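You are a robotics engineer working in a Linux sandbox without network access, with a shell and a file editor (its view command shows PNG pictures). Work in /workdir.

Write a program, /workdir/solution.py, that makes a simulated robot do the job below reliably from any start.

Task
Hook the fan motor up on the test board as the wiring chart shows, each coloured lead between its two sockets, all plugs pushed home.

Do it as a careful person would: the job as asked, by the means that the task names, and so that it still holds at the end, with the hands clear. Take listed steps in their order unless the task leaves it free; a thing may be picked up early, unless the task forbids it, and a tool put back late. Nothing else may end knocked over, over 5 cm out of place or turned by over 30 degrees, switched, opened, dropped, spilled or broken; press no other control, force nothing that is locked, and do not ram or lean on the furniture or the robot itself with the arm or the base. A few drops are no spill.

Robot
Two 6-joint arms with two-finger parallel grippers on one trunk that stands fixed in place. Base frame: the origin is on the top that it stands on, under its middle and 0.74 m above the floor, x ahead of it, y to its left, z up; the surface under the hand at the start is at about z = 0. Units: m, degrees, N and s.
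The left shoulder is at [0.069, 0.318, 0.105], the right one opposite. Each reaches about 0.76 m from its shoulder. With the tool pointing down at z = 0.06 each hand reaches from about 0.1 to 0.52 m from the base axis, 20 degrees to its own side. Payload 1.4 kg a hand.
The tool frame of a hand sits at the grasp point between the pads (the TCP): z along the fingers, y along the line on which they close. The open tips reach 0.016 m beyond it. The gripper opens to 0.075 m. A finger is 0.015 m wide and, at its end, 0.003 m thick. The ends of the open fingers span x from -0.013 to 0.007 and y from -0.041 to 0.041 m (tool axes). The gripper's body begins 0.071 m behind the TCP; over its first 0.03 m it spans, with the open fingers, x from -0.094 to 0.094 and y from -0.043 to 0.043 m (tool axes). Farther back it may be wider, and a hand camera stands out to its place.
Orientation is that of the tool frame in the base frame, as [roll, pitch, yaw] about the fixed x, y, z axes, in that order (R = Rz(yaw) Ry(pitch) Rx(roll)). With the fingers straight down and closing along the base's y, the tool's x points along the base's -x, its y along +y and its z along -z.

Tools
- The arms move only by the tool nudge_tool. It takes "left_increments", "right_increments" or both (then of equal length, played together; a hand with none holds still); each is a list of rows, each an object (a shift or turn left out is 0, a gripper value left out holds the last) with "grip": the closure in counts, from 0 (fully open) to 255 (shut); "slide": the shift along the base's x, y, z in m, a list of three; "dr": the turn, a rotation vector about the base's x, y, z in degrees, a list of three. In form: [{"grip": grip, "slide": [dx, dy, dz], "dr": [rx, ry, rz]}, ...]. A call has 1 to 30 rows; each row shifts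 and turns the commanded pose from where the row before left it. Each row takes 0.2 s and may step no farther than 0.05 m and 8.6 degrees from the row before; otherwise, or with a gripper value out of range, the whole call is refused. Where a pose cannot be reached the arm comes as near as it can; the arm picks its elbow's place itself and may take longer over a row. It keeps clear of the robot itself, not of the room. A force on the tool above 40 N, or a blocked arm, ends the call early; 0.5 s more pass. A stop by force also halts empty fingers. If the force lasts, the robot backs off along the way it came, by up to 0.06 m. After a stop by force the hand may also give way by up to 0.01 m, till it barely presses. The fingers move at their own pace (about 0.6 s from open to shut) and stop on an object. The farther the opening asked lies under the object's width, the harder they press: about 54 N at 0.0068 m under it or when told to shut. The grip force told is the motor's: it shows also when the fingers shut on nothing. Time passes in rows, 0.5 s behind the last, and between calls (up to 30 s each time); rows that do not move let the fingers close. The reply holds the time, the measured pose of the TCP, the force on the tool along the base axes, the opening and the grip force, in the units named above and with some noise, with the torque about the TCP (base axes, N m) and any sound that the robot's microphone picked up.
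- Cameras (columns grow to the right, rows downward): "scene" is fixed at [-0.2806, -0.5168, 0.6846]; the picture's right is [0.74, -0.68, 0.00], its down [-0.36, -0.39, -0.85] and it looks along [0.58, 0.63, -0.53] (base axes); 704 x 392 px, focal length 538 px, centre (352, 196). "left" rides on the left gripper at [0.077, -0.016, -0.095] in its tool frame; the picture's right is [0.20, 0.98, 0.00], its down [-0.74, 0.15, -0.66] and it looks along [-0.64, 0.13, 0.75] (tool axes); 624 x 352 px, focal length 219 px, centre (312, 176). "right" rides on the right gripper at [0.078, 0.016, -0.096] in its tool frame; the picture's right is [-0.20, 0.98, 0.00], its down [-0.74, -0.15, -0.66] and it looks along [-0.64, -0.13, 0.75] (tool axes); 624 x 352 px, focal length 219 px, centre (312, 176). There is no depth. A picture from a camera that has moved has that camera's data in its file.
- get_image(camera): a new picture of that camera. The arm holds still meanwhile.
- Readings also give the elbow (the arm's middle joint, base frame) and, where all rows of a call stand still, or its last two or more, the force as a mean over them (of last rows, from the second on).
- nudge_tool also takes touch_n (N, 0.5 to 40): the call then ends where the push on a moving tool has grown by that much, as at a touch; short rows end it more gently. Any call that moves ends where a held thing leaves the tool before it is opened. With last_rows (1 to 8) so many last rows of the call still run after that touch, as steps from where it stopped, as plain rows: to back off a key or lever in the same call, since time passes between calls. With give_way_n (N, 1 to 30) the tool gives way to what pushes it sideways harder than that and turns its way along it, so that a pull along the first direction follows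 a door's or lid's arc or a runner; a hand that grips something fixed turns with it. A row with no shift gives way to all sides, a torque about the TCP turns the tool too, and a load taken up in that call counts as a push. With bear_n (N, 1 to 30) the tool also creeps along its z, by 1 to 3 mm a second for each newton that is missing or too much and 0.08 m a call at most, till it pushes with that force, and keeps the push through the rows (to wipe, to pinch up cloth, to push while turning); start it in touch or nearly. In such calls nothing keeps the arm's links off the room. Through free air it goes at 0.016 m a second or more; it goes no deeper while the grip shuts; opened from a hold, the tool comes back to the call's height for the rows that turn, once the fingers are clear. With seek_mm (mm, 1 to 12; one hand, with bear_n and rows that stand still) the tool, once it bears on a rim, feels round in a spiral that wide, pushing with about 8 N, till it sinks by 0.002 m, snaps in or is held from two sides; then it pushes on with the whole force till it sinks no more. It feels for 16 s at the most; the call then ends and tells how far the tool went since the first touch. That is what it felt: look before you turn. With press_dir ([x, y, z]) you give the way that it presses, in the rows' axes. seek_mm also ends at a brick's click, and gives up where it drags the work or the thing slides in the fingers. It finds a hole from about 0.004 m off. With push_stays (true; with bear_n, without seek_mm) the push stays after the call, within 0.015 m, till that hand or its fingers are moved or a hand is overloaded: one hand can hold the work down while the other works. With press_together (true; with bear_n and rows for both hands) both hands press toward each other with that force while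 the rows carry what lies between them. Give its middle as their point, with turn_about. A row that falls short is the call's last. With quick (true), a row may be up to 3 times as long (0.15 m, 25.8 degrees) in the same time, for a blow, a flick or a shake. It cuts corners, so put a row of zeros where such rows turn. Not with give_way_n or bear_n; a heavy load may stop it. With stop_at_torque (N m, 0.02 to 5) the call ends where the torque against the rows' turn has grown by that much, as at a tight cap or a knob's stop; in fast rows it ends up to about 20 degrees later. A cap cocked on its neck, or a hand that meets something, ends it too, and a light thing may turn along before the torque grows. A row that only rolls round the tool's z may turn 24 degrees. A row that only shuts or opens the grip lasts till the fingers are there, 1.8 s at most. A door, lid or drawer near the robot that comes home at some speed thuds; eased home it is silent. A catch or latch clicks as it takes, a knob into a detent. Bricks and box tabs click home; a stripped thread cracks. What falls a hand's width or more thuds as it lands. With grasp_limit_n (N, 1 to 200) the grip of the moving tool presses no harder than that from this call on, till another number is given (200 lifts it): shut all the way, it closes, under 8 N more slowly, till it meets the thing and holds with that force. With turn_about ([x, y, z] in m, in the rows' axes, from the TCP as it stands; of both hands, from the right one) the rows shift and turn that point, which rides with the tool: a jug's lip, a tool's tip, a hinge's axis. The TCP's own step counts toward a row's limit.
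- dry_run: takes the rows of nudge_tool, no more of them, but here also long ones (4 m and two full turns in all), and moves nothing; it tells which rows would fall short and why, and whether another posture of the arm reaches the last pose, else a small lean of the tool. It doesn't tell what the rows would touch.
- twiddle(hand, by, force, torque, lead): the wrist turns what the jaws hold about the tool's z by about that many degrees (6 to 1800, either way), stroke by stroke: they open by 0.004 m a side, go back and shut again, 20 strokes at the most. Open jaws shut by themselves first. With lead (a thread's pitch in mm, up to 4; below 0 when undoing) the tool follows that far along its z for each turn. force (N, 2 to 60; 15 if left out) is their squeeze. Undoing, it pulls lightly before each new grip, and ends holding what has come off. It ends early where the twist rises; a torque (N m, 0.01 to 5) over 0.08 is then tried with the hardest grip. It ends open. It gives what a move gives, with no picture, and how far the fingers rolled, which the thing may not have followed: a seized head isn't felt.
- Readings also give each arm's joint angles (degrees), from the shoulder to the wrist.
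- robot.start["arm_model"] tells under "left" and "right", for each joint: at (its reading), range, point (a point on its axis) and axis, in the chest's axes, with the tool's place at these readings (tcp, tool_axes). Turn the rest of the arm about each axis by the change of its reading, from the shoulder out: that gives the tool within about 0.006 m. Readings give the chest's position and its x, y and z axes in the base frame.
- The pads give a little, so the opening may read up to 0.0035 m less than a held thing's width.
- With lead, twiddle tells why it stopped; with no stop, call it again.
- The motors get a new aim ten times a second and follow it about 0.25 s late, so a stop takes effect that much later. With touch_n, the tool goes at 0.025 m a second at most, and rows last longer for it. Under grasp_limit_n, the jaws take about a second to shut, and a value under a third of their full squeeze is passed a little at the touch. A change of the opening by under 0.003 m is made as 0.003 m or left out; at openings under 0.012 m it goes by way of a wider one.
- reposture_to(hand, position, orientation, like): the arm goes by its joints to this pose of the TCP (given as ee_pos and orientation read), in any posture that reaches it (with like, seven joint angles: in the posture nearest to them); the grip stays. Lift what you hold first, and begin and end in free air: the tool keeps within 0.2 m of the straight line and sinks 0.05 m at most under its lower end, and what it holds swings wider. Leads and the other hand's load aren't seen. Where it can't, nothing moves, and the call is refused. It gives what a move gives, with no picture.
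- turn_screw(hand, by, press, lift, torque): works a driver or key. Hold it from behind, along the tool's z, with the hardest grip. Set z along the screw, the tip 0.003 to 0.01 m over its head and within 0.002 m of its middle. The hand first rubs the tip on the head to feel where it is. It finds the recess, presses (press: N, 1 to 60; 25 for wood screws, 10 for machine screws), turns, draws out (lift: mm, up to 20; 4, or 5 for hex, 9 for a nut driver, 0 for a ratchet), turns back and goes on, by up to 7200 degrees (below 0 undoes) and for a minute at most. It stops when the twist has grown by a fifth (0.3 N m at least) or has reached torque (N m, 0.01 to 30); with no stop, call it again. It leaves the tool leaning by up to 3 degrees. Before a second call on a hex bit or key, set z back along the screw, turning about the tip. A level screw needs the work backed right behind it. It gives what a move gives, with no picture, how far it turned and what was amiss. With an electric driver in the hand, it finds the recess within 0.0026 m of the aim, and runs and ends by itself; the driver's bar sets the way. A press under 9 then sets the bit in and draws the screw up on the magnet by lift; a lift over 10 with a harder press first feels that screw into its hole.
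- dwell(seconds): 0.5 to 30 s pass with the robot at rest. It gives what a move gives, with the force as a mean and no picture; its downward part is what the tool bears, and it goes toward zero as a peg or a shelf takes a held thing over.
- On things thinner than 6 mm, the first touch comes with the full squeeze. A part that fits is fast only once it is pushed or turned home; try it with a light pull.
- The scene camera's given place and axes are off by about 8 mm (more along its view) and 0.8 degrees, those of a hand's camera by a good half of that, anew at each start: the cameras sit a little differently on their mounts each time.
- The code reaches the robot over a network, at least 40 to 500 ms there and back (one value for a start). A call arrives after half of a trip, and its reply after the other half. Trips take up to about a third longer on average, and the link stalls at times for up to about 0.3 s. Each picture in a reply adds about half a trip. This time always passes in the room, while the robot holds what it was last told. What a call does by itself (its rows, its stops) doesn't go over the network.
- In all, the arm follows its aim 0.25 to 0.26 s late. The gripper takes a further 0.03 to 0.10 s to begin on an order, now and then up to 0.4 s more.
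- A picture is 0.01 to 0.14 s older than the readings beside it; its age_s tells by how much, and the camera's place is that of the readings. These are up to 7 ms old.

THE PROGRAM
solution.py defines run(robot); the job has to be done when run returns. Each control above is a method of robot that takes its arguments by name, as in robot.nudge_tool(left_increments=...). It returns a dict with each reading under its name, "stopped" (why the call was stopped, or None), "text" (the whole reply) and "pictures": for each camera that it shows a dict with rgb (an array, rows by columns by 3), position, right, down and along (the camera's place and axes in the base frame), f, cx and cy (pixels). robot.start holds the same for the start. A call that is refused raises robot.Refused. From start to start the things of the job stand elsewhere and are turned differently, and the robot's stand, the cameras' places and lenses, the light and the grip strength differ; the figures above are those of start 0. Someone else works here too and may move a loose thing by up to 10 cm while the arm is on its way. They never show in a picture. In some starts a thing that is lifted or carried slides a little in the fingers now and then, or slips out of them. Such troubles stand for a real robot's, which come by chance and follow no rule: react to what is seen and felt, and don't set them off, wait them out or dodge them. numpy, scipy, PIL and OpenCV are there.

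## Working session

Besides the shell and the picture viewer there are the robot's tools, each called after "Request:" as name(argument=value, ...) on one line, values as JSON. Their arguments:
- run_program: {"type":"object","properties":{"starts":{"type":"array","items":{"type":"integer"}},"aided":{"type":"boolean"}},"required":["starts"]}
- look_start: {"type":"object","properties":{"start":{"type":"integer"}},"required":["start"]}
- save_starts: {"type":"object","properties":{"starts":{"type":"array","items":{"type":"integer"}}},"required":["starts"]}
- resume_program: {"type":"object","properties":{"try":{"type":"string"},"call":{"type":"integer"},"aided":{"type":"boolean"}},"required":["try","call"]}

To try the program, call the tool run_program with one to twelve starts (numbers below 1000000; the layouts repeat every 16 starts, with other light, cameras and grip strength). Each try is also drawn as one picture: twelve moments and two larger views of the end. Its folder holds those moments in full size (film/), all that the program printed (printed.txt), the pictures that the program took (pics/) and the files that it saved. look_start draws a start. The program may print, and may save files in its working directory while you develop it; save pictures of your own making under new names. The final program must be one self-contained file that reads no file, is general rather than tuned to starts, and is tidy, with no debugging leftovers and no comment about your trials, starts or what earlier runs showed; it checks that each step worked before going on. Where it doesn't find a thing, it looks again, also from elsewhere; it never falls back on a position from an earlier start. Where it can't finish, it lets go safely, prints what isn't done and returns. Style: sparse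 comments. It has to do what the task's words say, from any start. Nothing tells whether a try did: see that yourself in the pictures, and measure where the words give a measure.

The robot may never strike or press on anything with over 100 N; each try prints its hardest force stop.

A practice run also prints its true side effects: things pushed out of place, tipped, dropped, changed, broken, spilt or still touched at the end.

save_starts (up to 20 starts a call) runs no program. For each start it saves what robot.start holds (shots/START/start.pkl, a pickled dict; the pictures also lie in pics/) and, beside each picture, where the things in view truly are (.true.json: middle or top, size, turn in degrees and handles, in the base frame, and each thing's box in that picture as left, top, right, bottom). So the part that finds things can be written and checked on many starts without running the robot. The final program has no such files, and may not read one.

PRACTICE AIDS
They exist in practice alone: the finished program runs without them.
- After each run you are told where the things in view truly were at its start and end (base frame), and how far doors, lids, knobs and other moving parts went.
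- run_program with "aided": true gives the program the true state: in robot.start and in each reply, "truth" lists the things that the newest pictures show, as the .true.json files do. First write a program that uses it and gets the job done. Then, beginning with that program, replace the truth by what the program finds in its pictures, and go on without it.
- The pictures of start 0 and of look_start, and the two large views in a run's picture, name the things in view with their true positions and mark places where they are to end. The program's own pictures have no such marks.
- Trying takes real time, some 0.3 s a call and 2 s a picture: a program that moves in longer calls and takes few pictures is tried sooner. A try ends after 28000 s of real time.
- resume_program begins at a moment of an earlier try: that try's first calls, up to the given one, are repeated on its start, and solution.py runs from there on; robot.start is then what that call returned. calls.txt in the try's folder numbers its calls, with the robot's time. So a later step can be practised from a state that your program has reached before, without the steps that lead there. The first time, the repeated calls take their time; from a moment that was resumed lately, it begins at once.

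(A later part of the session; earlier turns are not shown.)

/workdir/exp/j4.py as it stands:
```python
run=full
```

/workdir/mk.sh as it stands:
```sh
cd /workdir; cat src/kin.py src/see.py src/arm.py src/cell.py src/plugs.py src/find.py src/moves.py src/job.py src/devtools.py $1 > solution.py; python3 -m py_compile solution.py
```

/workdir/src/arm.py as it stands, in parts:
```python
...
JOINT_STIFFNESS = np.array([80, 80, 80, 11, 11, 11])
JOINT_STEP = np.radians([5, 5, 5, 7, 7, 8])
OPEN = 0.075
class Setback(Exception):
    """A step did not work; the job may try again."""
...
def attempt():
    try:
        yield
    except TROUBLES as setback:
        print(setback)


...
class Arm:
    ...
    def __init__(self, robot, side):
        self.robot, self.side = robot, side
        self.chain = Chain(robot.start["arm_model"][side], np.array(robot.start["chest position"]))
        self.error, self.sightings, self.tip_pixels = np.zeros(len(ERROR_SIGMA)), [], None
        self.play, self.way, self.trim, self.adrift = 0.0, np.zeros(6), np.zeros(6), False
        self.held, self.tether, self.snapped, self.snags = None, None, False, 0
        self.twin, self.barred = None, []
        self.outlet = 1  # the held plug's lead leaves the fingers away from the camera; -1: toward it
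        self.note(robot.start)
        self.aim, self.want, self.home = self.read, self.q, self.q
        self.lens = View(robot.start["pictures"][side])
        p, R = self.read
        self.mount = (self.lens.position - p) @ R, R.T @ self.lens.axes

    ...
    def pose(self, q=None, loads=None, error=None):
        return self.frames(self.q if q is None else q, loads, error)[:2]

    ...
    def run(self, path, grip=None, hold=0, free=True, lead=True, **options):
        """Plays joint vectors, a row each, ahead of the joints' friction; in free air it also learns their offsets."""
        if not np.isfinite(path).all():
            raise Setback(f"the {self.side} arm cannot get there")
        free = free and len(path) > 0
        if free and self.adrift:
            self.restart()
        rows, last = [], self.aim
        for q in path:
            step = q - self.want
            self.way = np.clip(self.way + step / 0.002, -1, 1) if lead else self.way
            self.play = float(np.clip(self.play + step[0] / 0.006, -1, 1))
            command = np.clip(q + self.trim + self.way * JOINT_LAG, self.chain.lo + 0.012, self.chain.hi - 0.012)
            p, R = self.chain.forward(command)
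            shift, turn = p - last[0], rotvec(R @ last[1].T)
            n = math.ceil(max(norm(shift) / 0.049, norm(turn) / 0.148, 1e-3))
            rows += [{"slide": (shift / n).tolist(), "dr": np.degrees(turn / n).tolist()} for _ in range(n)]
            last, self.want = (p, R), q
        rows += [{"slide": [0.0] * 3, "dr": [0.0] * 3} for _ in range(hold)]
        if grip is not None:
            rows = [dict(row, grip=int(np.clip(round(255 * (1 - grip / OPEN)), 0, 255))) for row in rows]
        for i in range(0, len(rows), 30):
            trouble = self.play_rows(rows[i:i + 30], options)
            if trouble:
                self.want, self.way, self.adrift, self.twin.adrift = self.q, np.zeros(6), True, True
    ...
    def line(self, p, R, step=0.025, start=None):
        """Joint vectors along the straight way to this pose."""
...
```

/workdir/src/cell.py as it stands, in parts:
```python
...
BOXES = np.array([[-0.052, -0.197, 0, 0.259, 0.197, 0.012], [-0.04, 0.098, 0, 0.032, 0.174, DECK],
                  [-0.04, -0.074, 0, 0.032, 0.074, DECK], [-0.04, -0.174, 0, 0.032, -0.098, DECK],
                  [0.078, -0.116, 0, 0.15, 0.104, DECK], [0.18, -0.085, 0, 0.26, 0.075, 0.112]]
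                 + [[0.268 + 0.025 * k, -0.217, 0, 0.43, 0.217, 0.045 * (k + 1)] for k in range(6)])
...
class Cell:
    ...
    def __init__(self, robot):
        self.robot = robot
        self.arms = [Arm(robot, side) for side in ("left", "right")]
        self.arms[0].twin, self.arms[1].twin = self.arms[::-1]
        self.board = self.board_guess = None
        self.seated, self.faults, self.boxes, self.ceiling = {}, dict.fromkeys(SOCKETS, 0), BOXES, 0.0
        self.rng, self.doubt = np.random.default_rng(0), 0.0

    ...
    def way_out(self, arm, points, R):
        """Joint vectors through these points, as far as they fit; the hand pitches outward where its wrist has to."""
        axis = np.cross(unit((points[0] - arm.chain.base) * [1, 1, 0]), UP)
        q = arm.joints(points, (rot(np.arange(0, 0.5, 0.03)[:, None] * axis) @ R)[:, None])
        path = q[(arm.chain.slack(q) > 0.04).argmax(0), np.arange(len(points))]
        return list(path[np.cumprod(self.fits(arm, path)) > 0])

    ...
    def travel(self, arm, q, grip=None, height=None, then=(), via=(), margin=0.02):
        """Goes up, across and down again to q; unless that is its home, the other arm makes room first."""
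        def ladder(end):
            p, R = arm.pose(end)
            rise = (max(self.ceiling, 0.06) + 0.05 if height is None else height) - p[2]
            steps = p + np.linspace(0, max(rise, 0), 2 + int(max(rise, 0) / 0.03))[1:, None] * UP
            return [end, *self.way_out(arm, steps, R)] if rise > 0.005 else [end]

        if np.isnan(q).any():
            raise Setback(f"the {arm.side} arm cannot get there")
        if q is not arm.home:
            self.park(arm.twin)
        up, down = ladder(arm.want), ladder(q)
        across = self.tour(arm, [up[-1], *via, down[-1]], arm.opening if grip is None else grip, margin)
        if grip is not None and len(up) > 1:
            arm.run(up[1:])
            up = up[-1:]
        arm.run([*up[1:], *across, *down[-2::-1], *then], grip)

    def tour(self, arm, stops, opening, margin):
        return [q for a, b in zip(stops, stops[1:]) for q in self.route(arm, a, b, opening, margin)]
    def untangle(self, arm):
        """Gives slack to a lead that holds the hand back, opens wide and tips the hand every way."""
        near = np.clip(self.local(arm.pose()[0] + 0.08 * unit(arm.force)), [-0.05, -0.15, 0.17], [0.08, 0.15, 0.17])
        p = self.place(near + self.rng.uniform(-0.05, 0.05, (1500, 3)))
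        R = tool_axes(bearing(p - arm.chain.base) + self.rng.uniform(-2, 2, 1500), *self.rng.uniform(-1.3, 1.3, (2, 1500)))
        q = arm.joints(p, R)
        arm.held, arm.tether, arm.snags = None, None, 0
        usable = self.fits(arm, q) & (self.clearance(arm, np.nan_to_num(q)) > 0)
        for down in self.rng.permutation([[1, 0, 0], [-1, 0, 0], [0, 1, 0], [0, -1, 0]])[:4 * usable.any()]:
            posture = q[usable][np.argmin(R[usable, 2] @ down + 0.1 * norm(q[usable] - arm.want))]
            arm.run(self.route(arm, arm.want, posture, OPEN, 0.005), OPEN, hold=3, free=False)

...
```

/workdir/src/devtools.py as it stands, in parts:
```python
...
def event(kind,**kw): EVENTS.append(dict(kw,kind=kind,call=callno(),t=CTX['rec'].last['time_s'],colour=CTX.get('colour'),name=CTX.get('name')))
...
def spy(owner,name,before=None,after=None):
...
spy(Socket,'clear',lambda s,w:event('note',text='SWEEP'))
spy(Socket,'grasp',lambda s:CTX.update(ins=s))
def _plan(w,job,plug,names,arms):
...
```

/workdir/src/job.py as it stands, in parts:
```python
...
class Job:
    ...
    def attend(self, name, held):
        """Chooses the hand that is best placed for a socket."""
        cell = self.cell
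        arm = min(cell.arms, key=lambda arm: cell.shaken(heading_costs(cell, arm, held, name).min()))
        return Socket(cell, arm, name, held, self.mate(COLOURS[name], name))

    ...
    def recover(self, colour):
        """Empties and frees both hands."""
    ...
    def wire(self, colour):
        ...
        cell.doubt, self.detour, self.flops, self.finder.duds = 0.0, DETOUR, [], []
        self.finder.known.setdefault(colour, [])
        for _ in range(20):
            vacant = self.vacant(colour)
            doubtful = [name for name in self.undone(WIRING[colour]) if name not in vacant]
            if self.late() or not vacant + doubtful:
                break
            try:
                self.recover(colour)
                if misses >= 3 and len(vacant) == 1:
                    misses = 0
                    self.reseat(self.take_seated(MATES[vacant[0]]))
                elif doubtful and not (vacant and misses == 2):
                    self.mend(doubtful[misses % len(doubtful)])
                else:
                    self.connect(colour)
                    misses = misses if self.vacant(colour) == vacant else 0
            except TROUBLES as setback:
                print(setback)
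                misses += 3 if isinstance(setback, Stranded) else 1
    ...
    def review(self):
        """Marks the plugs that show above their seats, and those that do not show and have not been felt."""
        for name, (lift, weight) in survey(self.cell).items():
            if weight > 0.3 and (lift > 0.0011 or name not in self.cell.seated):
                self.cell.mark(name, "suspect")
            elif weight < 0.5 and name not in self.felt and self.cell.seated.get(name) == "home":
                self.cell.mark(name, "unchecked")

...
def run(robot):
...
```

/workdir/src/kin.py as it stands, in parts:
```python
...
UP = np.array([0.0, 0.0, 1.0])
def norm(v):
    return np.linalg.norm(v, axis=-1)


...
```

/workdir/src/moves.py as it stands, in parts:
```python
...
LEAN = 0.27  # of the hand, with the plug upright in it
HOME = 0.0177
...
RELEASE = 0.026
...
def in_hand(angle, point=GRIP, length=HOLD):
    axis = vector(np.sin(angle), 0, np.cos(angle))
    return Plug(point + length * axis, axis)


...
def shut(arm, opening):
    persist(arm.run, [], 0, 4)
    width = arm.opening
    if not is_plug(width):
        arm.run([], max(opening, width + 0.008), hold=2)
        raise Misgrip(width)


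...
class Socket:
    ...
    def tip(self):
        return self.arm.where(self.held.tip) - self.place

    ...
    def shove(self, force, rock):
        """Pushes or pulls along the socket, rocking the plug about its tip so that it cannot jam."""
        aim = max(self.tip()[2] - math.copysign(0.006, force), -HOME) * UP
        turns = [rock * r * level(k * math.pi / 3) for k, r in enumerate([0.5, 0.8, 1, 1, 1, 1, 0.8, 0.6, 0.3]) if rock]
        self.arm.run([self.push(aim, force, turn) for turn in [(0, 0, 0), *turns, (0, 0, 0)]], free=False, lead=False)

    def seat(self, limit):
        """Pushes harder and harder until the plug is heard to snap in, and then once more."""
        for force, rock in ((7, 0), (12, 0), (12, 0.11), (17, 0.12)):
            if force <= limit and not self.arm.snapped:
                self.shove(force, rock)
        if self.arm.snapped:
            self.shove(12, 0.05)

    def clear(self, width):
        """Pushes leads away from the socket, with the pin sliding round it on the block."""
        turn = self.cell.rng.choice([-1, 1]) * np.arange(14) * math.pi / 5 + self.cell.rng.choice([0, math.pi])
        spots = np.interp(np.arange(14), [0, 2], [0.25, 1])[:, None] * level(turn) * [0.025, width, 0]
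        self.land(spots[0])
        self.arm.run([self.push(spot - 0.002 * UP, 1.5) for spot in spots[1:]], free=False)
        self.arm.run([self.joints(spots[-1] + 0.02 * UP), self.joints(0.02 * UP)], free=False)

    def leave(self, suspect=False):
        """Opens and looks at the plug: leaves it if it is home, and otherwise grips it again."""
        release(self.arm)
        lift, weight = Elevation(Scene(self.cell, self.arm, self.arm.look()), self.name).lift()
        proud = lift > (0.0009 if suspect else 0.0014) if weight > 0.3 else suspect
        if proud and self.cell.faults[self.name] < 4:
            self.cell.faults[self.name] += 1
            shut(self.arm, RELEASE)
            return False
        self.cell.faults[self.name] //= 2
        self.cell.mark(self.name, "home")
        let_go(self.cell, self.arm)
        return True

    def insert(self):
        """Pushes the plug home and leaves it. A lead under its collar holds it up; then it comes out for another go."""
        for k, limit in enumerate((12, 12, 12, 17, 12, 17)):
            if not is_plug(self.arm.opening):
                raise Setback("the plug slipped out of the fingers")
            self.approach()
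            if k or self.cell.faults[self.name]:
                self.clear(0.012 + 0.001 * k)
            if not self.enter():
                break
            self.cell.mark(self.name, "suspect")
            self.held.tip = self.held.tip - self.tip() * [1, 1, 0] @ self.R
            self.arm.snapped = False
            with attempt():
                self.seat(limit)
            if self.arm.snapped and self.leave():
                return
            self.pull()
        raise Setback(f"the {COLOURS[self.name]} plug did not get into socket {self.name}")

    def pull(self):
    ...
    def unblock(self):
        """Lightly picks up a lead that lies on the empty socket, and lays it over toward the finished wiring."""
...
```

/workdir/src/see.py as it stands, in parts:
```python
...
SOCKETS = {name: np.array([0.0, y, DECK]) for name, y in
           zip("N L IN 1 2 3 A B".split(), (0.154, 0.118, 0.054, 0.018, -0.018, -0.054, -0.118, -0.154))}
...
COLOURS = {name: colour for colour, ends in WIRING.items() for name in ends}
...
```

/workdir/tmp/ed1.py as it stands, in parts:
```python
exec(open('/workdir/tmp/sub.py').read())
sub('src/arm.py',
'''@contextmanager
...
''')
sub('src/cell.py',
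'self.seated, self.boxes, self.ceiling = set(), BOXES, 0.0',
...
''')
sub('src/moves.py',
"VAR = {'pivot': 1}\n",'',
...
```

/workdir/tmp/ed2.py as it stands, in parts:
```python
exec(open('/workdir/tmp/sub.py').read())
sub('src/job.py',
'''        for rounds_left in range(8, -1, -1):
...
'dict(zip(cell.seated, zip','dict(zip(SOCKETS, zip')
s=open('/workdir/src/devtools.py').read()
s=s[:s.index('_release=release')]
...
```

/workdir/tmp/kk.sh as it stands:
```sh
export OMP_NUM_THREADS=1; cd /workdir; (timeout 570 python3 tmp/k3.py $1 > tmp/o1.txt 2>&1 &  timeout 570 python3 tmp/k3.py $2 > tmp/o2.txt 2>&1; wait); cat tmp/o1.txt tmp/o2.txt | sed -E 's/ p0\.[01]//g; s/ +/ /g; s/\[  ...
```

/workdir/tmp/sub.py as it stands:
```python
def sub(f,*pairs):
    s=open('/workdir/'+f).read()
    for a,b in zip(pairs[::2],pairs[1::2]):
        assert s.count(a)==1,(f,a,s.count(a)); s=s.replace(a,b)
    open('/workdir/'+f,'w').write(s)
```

```bash
cd /workdir && python3 - <<'E'
import sys; sys.path.insert(0,'tmp')
from sub import sub
sub('src/arm.py',"        self.twin, self.barred = None, []\n","        self.twin, self.barred = None, []\n        self.wary = False  # a lead may hang on the hand\n",
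"""            n = math.ceil(max(norm(shift) / 0.049, norm(turn) / 0.148, 1e-3))
""","""            n = math.ceil(max(norm(shift) / 0.049, norm(turn) / 0.148, 1e-3) / pace)
""",
"        rows, last = [], self.aim\n","        rows, last = [], self.aim\n        pace = 0.45 if free and (self.wary or self.tether is not None) else 1\n",
"JOINT_STEP = np.radians([5, 5, 5, 7, 7, 8])","JOINT_STEP = np.radians([4, 4, 4.5, 7, 7, 8])")
sub('src/cell.py',"""        arm.run([*up[1:], *across, *down[-2::-1], *then], grip)
""","""        arm.run([*up[1:], *across, *down[-2::-1], *then], grip)
        arm.wary = False
""",
"""        self.seated, self.faults, self.boxes, self.ceiling = {}, dict.fromkeys(SOCKETS, 0), BOXES, 0.0
""","""        self.seated, self.boxes, self.ceiling = {}, BOXES, 0.0
        self.faults, self.blocked = dict.fromkeys(SOCKETS, 0), set()
""")
sub('src/moves.py',"""    arm.held, arm.tether, arm.snags = None, None, 0
    arm.run(cell.way_out""","""    arm.held, arm.tether, arm.snags, arm.wary = None, None, 0, True
    arm.run(cell.way_out""",
"""        proud = lift > (0.0009 if suspect else 0.0014) if weight > 0.3 else suspect
        if proud and self.cell.faults[self.name] < 4:
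            self.cell.faults[self.name] += 1
            shut(self.arm, RELEASE)
            return False
        self.cell.faults[self.name] //= 2
""","""        proud = lift > (0.001 if suspect else 0.0015) if weight > 0.3 else suspect
        if proud and self.cell.faults[self.name] < 6:
            shut(self.arm, RELEASE)
            return False
        self.cell.faults[self.name] = min(self.cell.faults[self.name], 1)
""",
"""        for k, limit in enumerate((12, 12, 12, 17, 12, 17)):
""","""        for k, limit in enumerate((12, 12, 12, 17)):
""",
"""            if k or self.cell.faults[self.name]:
                self.clear(0.012 + 0.001 * k)
""","""            if self.cell.faults[self.name]:
                self.clear(0.012 + 0.0015 * k)
""",
"""            self.pull()
        raise Setback(f"the {COLOURS""","""            self.cell.faults[self.name] += 1
            self.pull()
        self.cell.blocked.add(self.name)
        raise Setback(f"the {COLOURS""",
"""        for force, rock in ((7, 0), (12, 0), (12, 0.11), (17, 0.12)):
            if force <= limit and not self.arm.snapped:
                self.shove(force, rock)
        if self.arm.snapped:
""","""        for force, rock, repeats in ((7, 0, 1), (12, 0, 1), (12, 0.11, 3), (17, 0.12, limit > 12)):
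            gain = math.inf
            for _ in range(repeats):
                if gain > 0.0025 and not self.arm.snapped:
                    height = self.tip()[2]
                    self.shove(force, rock)
                    gain = height - self.tip()[2]
        if self.arm.snapped:
""",
"""            with attempt():
                arm.run([], 0, hold=5, grasp_limit_n=5)
                if arm.opening > 0.0015:
                    arm.run(cell.way_out(arm, arm.pose()[0] + way, self.R))
            moved = arm.opening > 0.0015
""","""            low = arm.pose()[0]
            with attempt():
                arm.run([], 0, hold=3, grasp_limit_n=5)
                arm.run(arm.line(low + 0.004 * UP, self.R, 0.0005, arm.q), hold=3, free=False)
            with attempt():
                if arm.opening > 0.0015:
                    arm.run(cell.way_out(arm, low + way, self.R))
            moved = arm.opening > 0.0015
""")
sub('src/job.py',"""                self.recover(colour)
                if misses >= 3""","""                self.recover(colour)
                while cell.blocked:
                    self.attend(cell.blocked.pop(), in_hand(LEAN, length=HOME + 0.006)).unblock()
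                if misses >= 3""","lift > 0.0011 or","lift > 0.00125 or")
sub('src/devtools.py',"spy(Socket,'grasp'","spy(Socket,'unblock',lambda s:(CTX.update(ins=None),event('note',text='UNBLOCK')))\nspy(Socket,'grasp'")
E
python3 tmp/ev.py 031 | cut -c1-260 | head -120
```

```text
## 031_start149
235 yel [-14 -248 7] y12 p0 s0.80 l75>2 !243 left arm stopped: stopped in row 4 (left hand): held thing l
426 blu !426 no way to take blue plug
527 bro [16 287 7] y97 p1 s0.77 l75>L !541 left arm stopped: stopped in row 11 (left hand): held thing 
546 bro [-38 238 6] y-174 p0 s0.73 l63>L g28 h-53/-90 L1 ok-nosnap pull h-75/-90 SWEEP L9 OK [3.5/0.0]
604 survey 28 views t1548 
## 031_start150
94 whi [179 298 7] y-88 p1 s0.82 l57>1 g16 NOLAY !113 socket 1 is out of reach put
303 bla [155 272 7] y-43 p0 s0.98 r57>A g25 lay[ -75 -325]-140 h-38/-110 L1 !332 right arm stopped: stopped in row 6 (right hand): force on t pull h-68/-110 SWEEP L5 OK [0.5/0.8]
386 pur [36 -255 7] y64 p0 s0.89 r57>B g11 lay[ -75 -350]-140 h-53/-111 L1 ok-nosnap pull h-90/-111 SWEEP L4 OK [0.5/0.0]
492 bro [73 341 6] y92 p0 s0.78 l63>IN g9 !509 socket IN is out of reach put
540 survey 24 views t1341 
## 031_start151
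65 blu [-97 291 7] y161 p1 s0.82 l57>COM g1 h-165/150 L1 ok-nosnap pull h75/150 SWEEP L13x !122 blue plug did not get into socket COM put
127 blu [6 274 7] y66 p-0 s0.76 !137 fingers did not shut on a plug
152 blu [-40 398 7] y93 p1 s0.83 l57>COM !165 plug slipped off pads
168 regrip N home h-82/-109 FREE pull lay[-150  -50]-140 h-98/-126 L1 OK [0.8/0.3]
192 blu [-92 -19 6] y-92 p0 s0.95 r75>COM g28 h82/150 L4 OK [0.2/1.0]
350 red [-120 224 7] y-121 p0 s0.90 l57>3 g24 lay[-150  -75]180 h-105/-172 L1 ok-nosnap pull h-120/-172 SWEEP L5 OK [0.8/0.9]
399 red [-179 -120 6] y178 p0 s0.71 !409 right arm stopped: out of reach
409 red [-181 -118 7] y178 p-0 s0.69 !418 right arm stopped: out of reach
418 red !423 right arm stopped: out of reach
423 regrip 3 home h135/-160 FREE pull lay[   0 -325]-100 h-30/-90 L1 OK [0.5/1.0]
709 survey 16 views t1724 
## 031_start152
198 red [-201 121 7] y123 p-1 s0.82 l57>HI g27 h-98/-166 L2 ok-nosnap pull h-105/-166 SWEEP L2 ok-nosnap pull h-75/-166 SWEEP L2 ok-nosnap pull h-105/-166 SWEEP L2 ok-nosnap pull h-68/-166 SWEEP L2 ok-nosnap pull h-90/-166 SWEEP L3 OK [0.8/0.6]
436 blu [-85 -241 7] y86 p1 s0.96 r-93>None put !444 right arm stopped: stopped in row 5 (right hand): held thing
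579 survey 15 views t1405 HI:0.7/1.0
## 031_start155
128 bla !140 right arm stopped: out of reach
140 bla !147 right arm stopped: out of reach
147 bla !154 right arm stopped: out of reach
154 regrip A home h135/-155 FREE pull lay[  50 -350]-100 h-45/-77 L2 ok-nosnap pull h-7/-77 !187 plug has shifted in fingers put
223 bla [62 -247 6] y144 p0 s0.66 r69>RUN g-20 !244 plug did not come upright in fingers put
266 bla [49 -370 6] y-69 p0 s0.79 r51>RUN g30 h-30/-153 L9 OK [0.5/1.0]
342 red [-138 -135 7] y-147 p0 s0.91 l75>HI g23 h-98/-165 L4 OK [0.8/0.8]
375 yel [199 -302 8] y103 p-2 s0.76 r57>2 g29 lay[-125  100]100 h82/137 L2 ok-nosnap pull h112/137 SWEEP L3 OK [0.0/0.0]
440 yel [-200 -150 7] y-158 p-0 s0.91 l57>MID g26 h-98/-165 L2 ok-nosnap pull h-112/-165 SWEEP L3 OK [0.5/0.9]
678 survey 28 views t1764 
## 031_start156
66 pur [-139 -27 7] y137 p-0 s0.84 l69>AUX !80 left arm stopped: stopped in row 11 (left hand): held thing 
85 pur !98 purple plug is not where it was
98 pur !111 purple plug is not where it was
111 regrip B home h7/73 FREE pull lay[ -25 -350]-140 h-38/-99 L1 OK [0.8/0.7]
154 pur [-209 -104 7] y142 p0 s0.84 l63>AUX !169 plug slipped off pads
172 pur !183 no loose purple plug in sight
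183 regrip B home h15/82 FREE pull lay[   0 -325]-120 h-30/-91 L1 OK [0.2/0.5]
377 red [2 -317 7] y-94 p1 s0.92 l-63>HI g3 !394 socket HI is out of reach put
398 red [19 -269 7] y-6 p-1 s0.87 l-45>HI g5 !413 socket HI is out of reach put
418 red !424 left arm stopped: out of reach
424 regrip 3 home h-98/-159 FREE pull lay[-200 -125]-140 h-82/-162 L1 OK [1.0/1.0]
452 red !460 left arm stopped: out of reach
460 red !467 left arm stopped: out of reach
467 red !474 left arm stopped: out of reach
474 regrip 3 home h-90/-154 FREE pull lay[-175 -125]-140 h-112/-159 L1 OK [0.8/0.9]
501 red !507 left arm stopped: out of reach
507 red [-167 -133 7] y-107 p1 s0.92 !520 left arm stopped: out of reach
520 red !530 left arm stopped: out of reach
530 regrip 3 home h-82/-157 FREE pull lay[-175 -125]-140 h-98/-159 L1 OK [1.0/0.9]
558 red !563 left arm stopped: out of reach
563 red !573 left arm stopped: out of reach
573 red !582 left arm stopped: out of reach
582 regrip 3 home h-105/-158 FREE pull lay[-150 -125]-160 h-90/-156 L1 OK [0.8/0.9]
732 whi [-179 294 8] y177 p-0 s0.85 l57>1 g11 lay[-125  250]120 h45/117 L3 ok-nosnap pull h75/117 SWEEP L4 OK [0.2/0.0]
860 blu [-135 319 7] y128 p0 s0.87 l57>COM g22 h75/148 L6 OK [0.0/0.0]
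900 bro [66 280 7] y-92 p0 s0.90 l69>IN g23 lay[-75 300]120 h60/106 L2 ok-nosnap pull h75/106 SWEEP L2 OK [0.2/0.0]
976 survey 18 views t2618 L:0.7/1.2
## 031_start157
48 pur [4 -488 8] y-115 p-2 s0.84 r57>B g-25 !63 plug did not come upright in fingers put
317 yel [25 -272 7] y-13 p-3 s0.72 l-45>MID g3 h68/-165 L4 OK [0.8/0.9]
350 whi [208 287 7] y-83 p-0 s0.83 l75>1 !360 left arm stopped: stopped in row 11 (left hand): held thing 
397 whi [-103 253 8] y168 p2 s0.78 l75>LOW g25 h-98/-165 L11 ok-nosnap pull h-75/-165 SWEEP L13x !476 white plug did not get into socket LOW put
481 whi [-127 185 7] y-105 p-0 s0.81 l51>LOW g29 h-98/-165 L1 ok-nosnap pull h-75/-165 SWEEP L3 ok-nosnap pull h-98/-165 SWEEP L4 ok-nosnap pull h-60/-165 SWEEP L3 ok-nosnap pull h-98/-165 SWEEP L2 ok-nosnap pull h-38/-165 SWEEP L2 ok-nosnap pull !592 white pl
596 whi [-61 238 9] y-135 p3 s0.87 l63>LOW g28 h-98/-165 L1 ok-nosnap pull h-90/-165 SWEEP L5 ok-nosnap pull h-68/-165 SWEEP L3 ok-nosnap pull h-90/-165 SWEEP L2 ok-nosnap pull h-53/-165 SWEEP L2 ok-nosnap pull h-105/-165 SWEEP L4 ok-nosnap pull !712 white plu
716 regrip 1 home h-68/-83 FREE pull lay[-50 275]80 h53/102 L1 OK [0.2/1.0]
755 whi [124 268 7] y115 p-1 s0.70 l-51>LOW g2 h53/-165 L1 ok-nosnap pull h82/-165 SWEEP L3 ok-nosnap pull h22/-165 SWEEP L2 ok-nosnap pull h7/-165 SWEEP L2 ok-nosnap pull h60/-165 SWEEP L4 ok-nosnap pull h98/-165 SWEEP L2 ok-nosnap pull !864 white plug did no
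869 whi [-78 224 10] y-73 p-4 s0.78 l51>LOW g-11 !888 plug did not come upright in fingers put
893 whi [-49 256 8] y-24 p1 s0.78 l-51>LOW g5 h38/-165 L1 ok-nosnap pull h75/-165 SWEEP L2 ok-nosnap pull h15/-165 SWEEP L2 ok-nosnap pull h45/-165 SWEEP L2 ok-nosnap pull h82/-165 SWEEP L5 ok-nosnap pull h90/-165 SWEEP L2 ok-nosnap pull !1004 white plug did n
1008 regrip 1 home h53/102 FREE pull lay[-50 275]120 h60/102 L1 OK [0.2/0.3]
1064 whi [112 256 10] y126 p4 s0.75 l-63>LOW !1077 left arm stopped: stopped in row 11 (left hand): held thing 
1106 whi [-84 269 8] y171 p-3 s0.80 l57>LOW g29 h-90/-165 L1 ok-nosnap pull h-90/-165 SWEEP L6 ok-nosnap pull h-75/-165 SWEEP L3 ok-nosnap pull h-53/-165 SWEEP L2 ok-nosnap pull h-98/-165 SWEEP L2 ok-nosnap pull h-105/-165 SWEEP L2 ok-nosnap pull !1220 white p
1271 whi [-124 246 8] y-171 p-3 s0.77 l57>LOW !1284 left arm stopped: stopped in row 11 (left hand): held thing 
1337 blu [-96 311 7] y152 p-0 s0.86 l57>COM g30 h82/150 L1 ok-nosnap pull h75/150 SWEEP L2 OK [0.2/1.0]
1423 bro [-144 277 7] y162 p0 s0.71 l57>L g30 h-60/-89 L1 ok-nosnap pull h-82/-89 SWEEP L10 OK [2.2/0.0]
1485 survey 18 views t3632 N:2.8/1.5 L:1.7/1.3 IN:0.8/1.2 A:1.0/1.2 LOW:11.7/0.0
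1523 whi !1532 white plug is not where it was
1532 whi !1543 no loose white plug in sight
1543 regrip 1 home h68/59 FREE pull lay[ 25 275]120 h53/85 L1 OK [0.8/1.0]
1568 whi [33 250 8] y135 p0 s0.85 l69>LOW g23 h-90/-165 L4 ok-nosnap pull h-98/-165 SWEEP L2 ok-nosnap pull h-68/-165 SWEEP L3 ok-nosnap pull h98/-165 SWEEP L2 ok-nosnap pull h-105/-165 SWEEP L6 ok-nosnap pull h-68/-165 SWEEP L4 ok-nosnap pull !1688 white plug
1693 whi [-150 229 7] y-153 p-1 s0.80 l57>LOW g25 h-90/-165 L1 ok-nosnap pull h-90/-165 SWEEP L3 ok-nosnap pull h-105/-165 SWEEP L2 ok-nosnap pull h-68/-165 SWEEP L2 ok-nosnap pull h98/-165 SWEEP L2 ok-nosnap pull h-105/-165 SWEEP L2 OK [2.0/0.0]
1803 regrip N suspect h38/-30 [0.8/0.6]
1814 regrip L suspect h-53/-89 [1.2/0.3] FREE pull h-45/-89 SWEEP L5 OK [1.0/0.3]
1849 survey 26 views t4505 L:1.0/1.1 LOW:2.3/0.1
## 031_start158
70 blu [-194 254 7] y158 p-0 s0.87 !77 right arm stopped: out of reach
77 blu [-195 258 7] y158 p-0 s0.78 !88 left arm stopped: out of reach
88 blu [-194 254 6] y159 p-0 s0.86 !105 right arm stopped: stopped in row 2 (right hand): arm was bl
105 regrip N home h82/153 FREE pull lay[-150  225]-160 h98/155 L2 OK [0.0/1.0]
134 blu [-178 218 7] y-174 p-0 s0.88 l57>COM g5 !152 socket COM is out of reach put
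170 blu [-125 253 7] y-120 p-0 s0.91 l57>COM g31 h38/149 L1 ok-nosnap pull h22/149 SWEEP L5 OK [0.2/1.0]
245 whi [-173 -86 7] y-172 p-0 s0.83 r63>LOW g-25 !261 plug did not come upright in fingers put
266 whi [-199 -83 7] y137 p0 s0.80 !274 right arm stopped: out of reach
274 whi [-200 -83 7] y137 p0 s0.77 !282 right arm stopped: out of reach
282 regrip 1 home h-82/-153 FREE pull lay[-125 -100]-80 h-75/-137 L1 OK [0.5/0.6]
398 red [-29 310 7] y-65 p-0 s0.86 l57>3 g23 lay[-150  -75]180 h-105/-172 L1 ok-nosnap pull h-98/-172 SWEEP L2 OK [1.0/0.0]
513 bla [-38 -346 6] y-113 p-0 s0.97 r57>RUN g24 h112/-154 L1 ok-nosnap pull h-60/-154 SWEEP L2 OK [0.2/0.0]
584 pur [-24 -377 7] y-102 p1 s0.95 r57>AUX g26 h-68/-154 L3 ok-nosnap pull h112/-154 SWEEP L10 OK [0.2/0.4]
676 bro [42 366 6] y78 p0 s0.73 l57>IN g30 h22/90 L1 ok-nosnap pull h30/90 SWEEP L3 OK [0.0/0.6]
720 survey 25 views t1769 
## 031_start159
324 whi [-103 260 8] y121 p-1 s0.86 l75>LOW g25 h-90/-166 L1 ok-nosnap pull h-75/-166 SWEEP L2 OK [0.5/0.9]
484 survey 14 views t1192 
## 031_start160
484 survey 8 views t1398 
## 031_start161
137 bla [140 -263 7] y-45 p0 s0.83 r63>RUN g23 h98/-154 L13x !191 black plug did not get into socket RUN put
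195 bla [34 -292 6] y168 p1 s0.83 r57>RUN g26 h105/-154 L3 !219 socket RUN is at edge of arm's reach pull h7/-154 SWEEP L6 ok-nosnap pull h82/-154 !249 plug has shifted in fingers put
253 bla [-126 -249 7] y142 p-1 s0.73 !265 right arm stopped: stopped in row 1 (right hand): force on t
265 regrip A home h-75/-134 FREE pull lay[  75 -300]-20 h-60/-68 L3 OK [0.8/0.9]
299 bla [62 -279 6] y5 p0 s0.80 l63>RUN g32 h-90/-154 L1 ok-nosnap pull h-98/-154 SWEEP L4 OK [7.0/0.7] pull h-75/-154 SWEEP L2 OK [0.2/1.0]
```

```bash
cd /workdir && sh tmp/kk.sh "2" "9" | cut -c1-160; sh mk.sh exp/j4.py; mkdir -p old/src_v10 && cp src/*.py old/src_v10/; cat tmp/k5.py | head -40
```

```text
== 2 [0.31 0.23 0. ] [[-100, -20, 80, 45], [10, -35, 95, 45]]
 pur r51 w0 lay[-2 -35]-120 B h-15 p0.3 l57 w7 AUX h-82 
 bla l75 w11 lay[-7 -32]-140 A h-60 l57 w7 RUN h-82 
 red l57 w10 lay[-7 -30]-120 3 h-38 l63 w7 HI h-90 
 yel r-63 PUT[-13 -8] l57 w7 lay[-17 -15]180 2 h-75 l63 w6 MID h-90 
 whi l69 w6 lay[-12 25]140 1 h60 l75 w10 LOW h-90 
 blu l63 w4 lay[-15 30]160 N h68 l57 w7 COM h75 
 bro l75 w6 lay[-12 28]140 IN h60 l63 w10 L h-60 
 t 870 calls 270 cpu 53
== 9 [0.22 0.2 0. ] [[-100, -20, 80, 45], [0, -20, 80, 45]]
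 pur r-45 w4 lay[-2 -30]-160 B h68 l57 w7 AUX h-82 
 bla l75 w11 lay[5 -35]-100 A h-68 l-51 w3 RUN h60 
 red l63 w10 NOLAY 3 h30 l63 w11 HI h-98 
 yel r57 w0 lay[-7 -7]-100 2 h112 p1.1 l-87 PUT[3 -30] l57 w11 MID h-98 
 whi l57 w11 lay[0 28]120 1 h45 l-51 w3 LOW h60 
 blu r-87 PUT[8 -28] l57 w4 lay[-7 35]160 N h75 l57 LOW w10 LOW COM h75 
 bro l69 w10 NOLAY IN h45 l69 LOW w10 LOW L h-53 
 t 862 calls 276 cpu 55
# smoke test of the built dev solution on the kinematic stand-in
import os,sys,pickle; os.makedirs('/workdir/tmp/smoke',exist_ok=True); os.chdir('/workdir/tmp/smoke')
exec(open('/workdir/solution.py').read()); exec(open('/workdir/sim.py').read())
Cell.calibrate=lambda s,a:None
rng=np.random.default_rng(1)
def flook(f,arm):
    for c in f.known: f.known[c]=[Plug(f.cell.place([d,.27,RADIUS]),level(1.57),.9) for d in(0,.04)]
Finder.look=flook; Finder.search=lambda f,c,h,a:(flook(f,None),f.known[c])[1]
Socket.sight=lambda s:None
Socket.land=lambda s,spot:s.arm.run([s.joints(spot)])
Socket.enter=lambda s:(s.arm.run([s.joints(-HOME*UP)]),True)[1]
def pivot(cell,arm,wall):
    path=pivot_path(cell,arm,arm.held,wall); carry(cell,arm,path[0]); arm.held=in_hand(LEAN)
_n=Sim.nudge_tool
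def nud(s,**kw): o=_n(s,**kw); o['text']='heard: snap' if rng.random()<.4 else ''; return o
Sim.nudge_tool=nud
Elevation.lift=lambda e:(.003*(rng.random()<.15),rng.random()*(e.colour!='white'))
run(Sim(int(sys.argv[1])))
```

```bash
cd /workdir && sed -e 's/rng.random()<.4/rng.random()<.1/' -e 's/^run(Sim/PATIENCE=700\nrun(Sim/' tmp/k5.py > tmp/k6.py && OMP_NUM_THREADS=1 timeout 560 python3 tmp/k6.py 0; grep -E "PRINT|Trace|Error|unblock" tmp/smoke/say.txt | cut -c1-130 | head -30
```

```text
undone ['N', 'L', 'IN', '1', '2', '3', 'COM', 'LOW', 'MID', 'HI', 'RUN'] setbacks 0 cpu 69
PRINT not done: the blue plug may not be home in socket N
PRINT not done: the brown plug may not be home in socket L
PRINT not done: the brown plug may not be home in socket IN
PRINT not done: the white plug is not in socket 1
PRINT not done: the yellow plug may not be home in socket 2
PRINT not done: the red plug may not be home in socket 3
PRINT not done: the blue plug may not be home in socket COM
PRINT not done: the white plug is not in socket LOW
PRINT not done: the yellow plug may not be home in socket MID
PRINT not done: the red plug may not be home in socket HI
PRINT not done: the black plug may not be home in socket RUN
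```

```bash
cd /workdir && sed -e 's/rng.random()<.4/rng.random()<.02/' -e 's/^run(Sim/PATIENCE=500\nrun(Sim/' tmp/k5.py > tmp/k6.py && OMP_NUM_THREADS=1 timeout 560 python3 tmp/k6.py 0; grep -E "PRINT|Trace|Error|unblock" tmp/smoke/say.txt | grep -v "not done"| cut -c1-130 | head -30
```

```text
undone ['N', 'L', 'IN', '1', '2', '3', 'A', 'COM', 'LOW', 'MID', 'HI', 'RUN', 'AUX'] setbacks 1 cpu 47
PRINT the purple plug did not get into socket AUX
#175 454.3 l unblock/straddle/travel n4 p[ -89 -311  175] e[-0.9  0.3  5.1] r[-1.3 -0.2 -0.1] F[ 0.1 -0.1 -0.3] op 0.0258823529411
#177 462.5 l unblock/straddle/travel n13 p[116 -77 113] e[-0.   1.4  3.2] r[ 0.1 -0.6  0.6] F[ 0.1 -0.1 -0.3] op 0.032058823529411
#178 464.7 l unblock/straddle n7 p[116 -93  56] e[-1.6 -1.6 -5.7] r[ 0.4  0.8 -0.1] F[ 0.1 -0.1 -0.3] op 0.032058823529411765 ['']
#179 465.7 l unblock n1 p[113 -92  48] e[-1.7 -1.5 -5.7] r[ 0.4  0.8 -0.1] F[ 0.1 -0.1 -0.3] op 0.032058823529411765 ['']
#180 467.1 l unblock n0 p[113 -92  48] e[-1.7 -1.5 -5.7] r[ 0.4  0.8 -0.1] F[ 0.1 -0.1 -0.3] op 0.012 ['']
#181 470.3 l unblock n9 p[112 -94  53] e[-0.9 -2.2  1.3] r[-0.3 -0.1 -0.1] F[ 0.1 -0.1 -0.3] op 0.012 ['']
#182 473.1 l unblock n10 p[  42 -141  114] e[-1.2 -1.4  1.1] r[-0.  -0.2 -0.1] F[ 0.1 -0.1 -0.3] op 0.012 ['']
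#183 474.1 l unblock/let_go/release n1 p[  42 -142  115] e[-0.5 -0.6  0.4] r[-0.  -0.1 -0.1] F[ 0.1 -0.1 -0.3] op 0.012 ['']
#184 475.3 l unblock/let_go/release n0 p[  42 -142  115] e[-0.5 -0.6  0.4] r[-0.  -0.1 -0.1] F[ 0.1 -0.1 -0.3] op 0.02588235294117
#185 476.7 l unblock/let_go n3 p[  41 -128  168] e[ 0.7 -0.3  5.3] r[-0.7 -0.2 -0.4] F[ 0.1 -0.1 -0.3] op 0.02588235294117647 ['']
```

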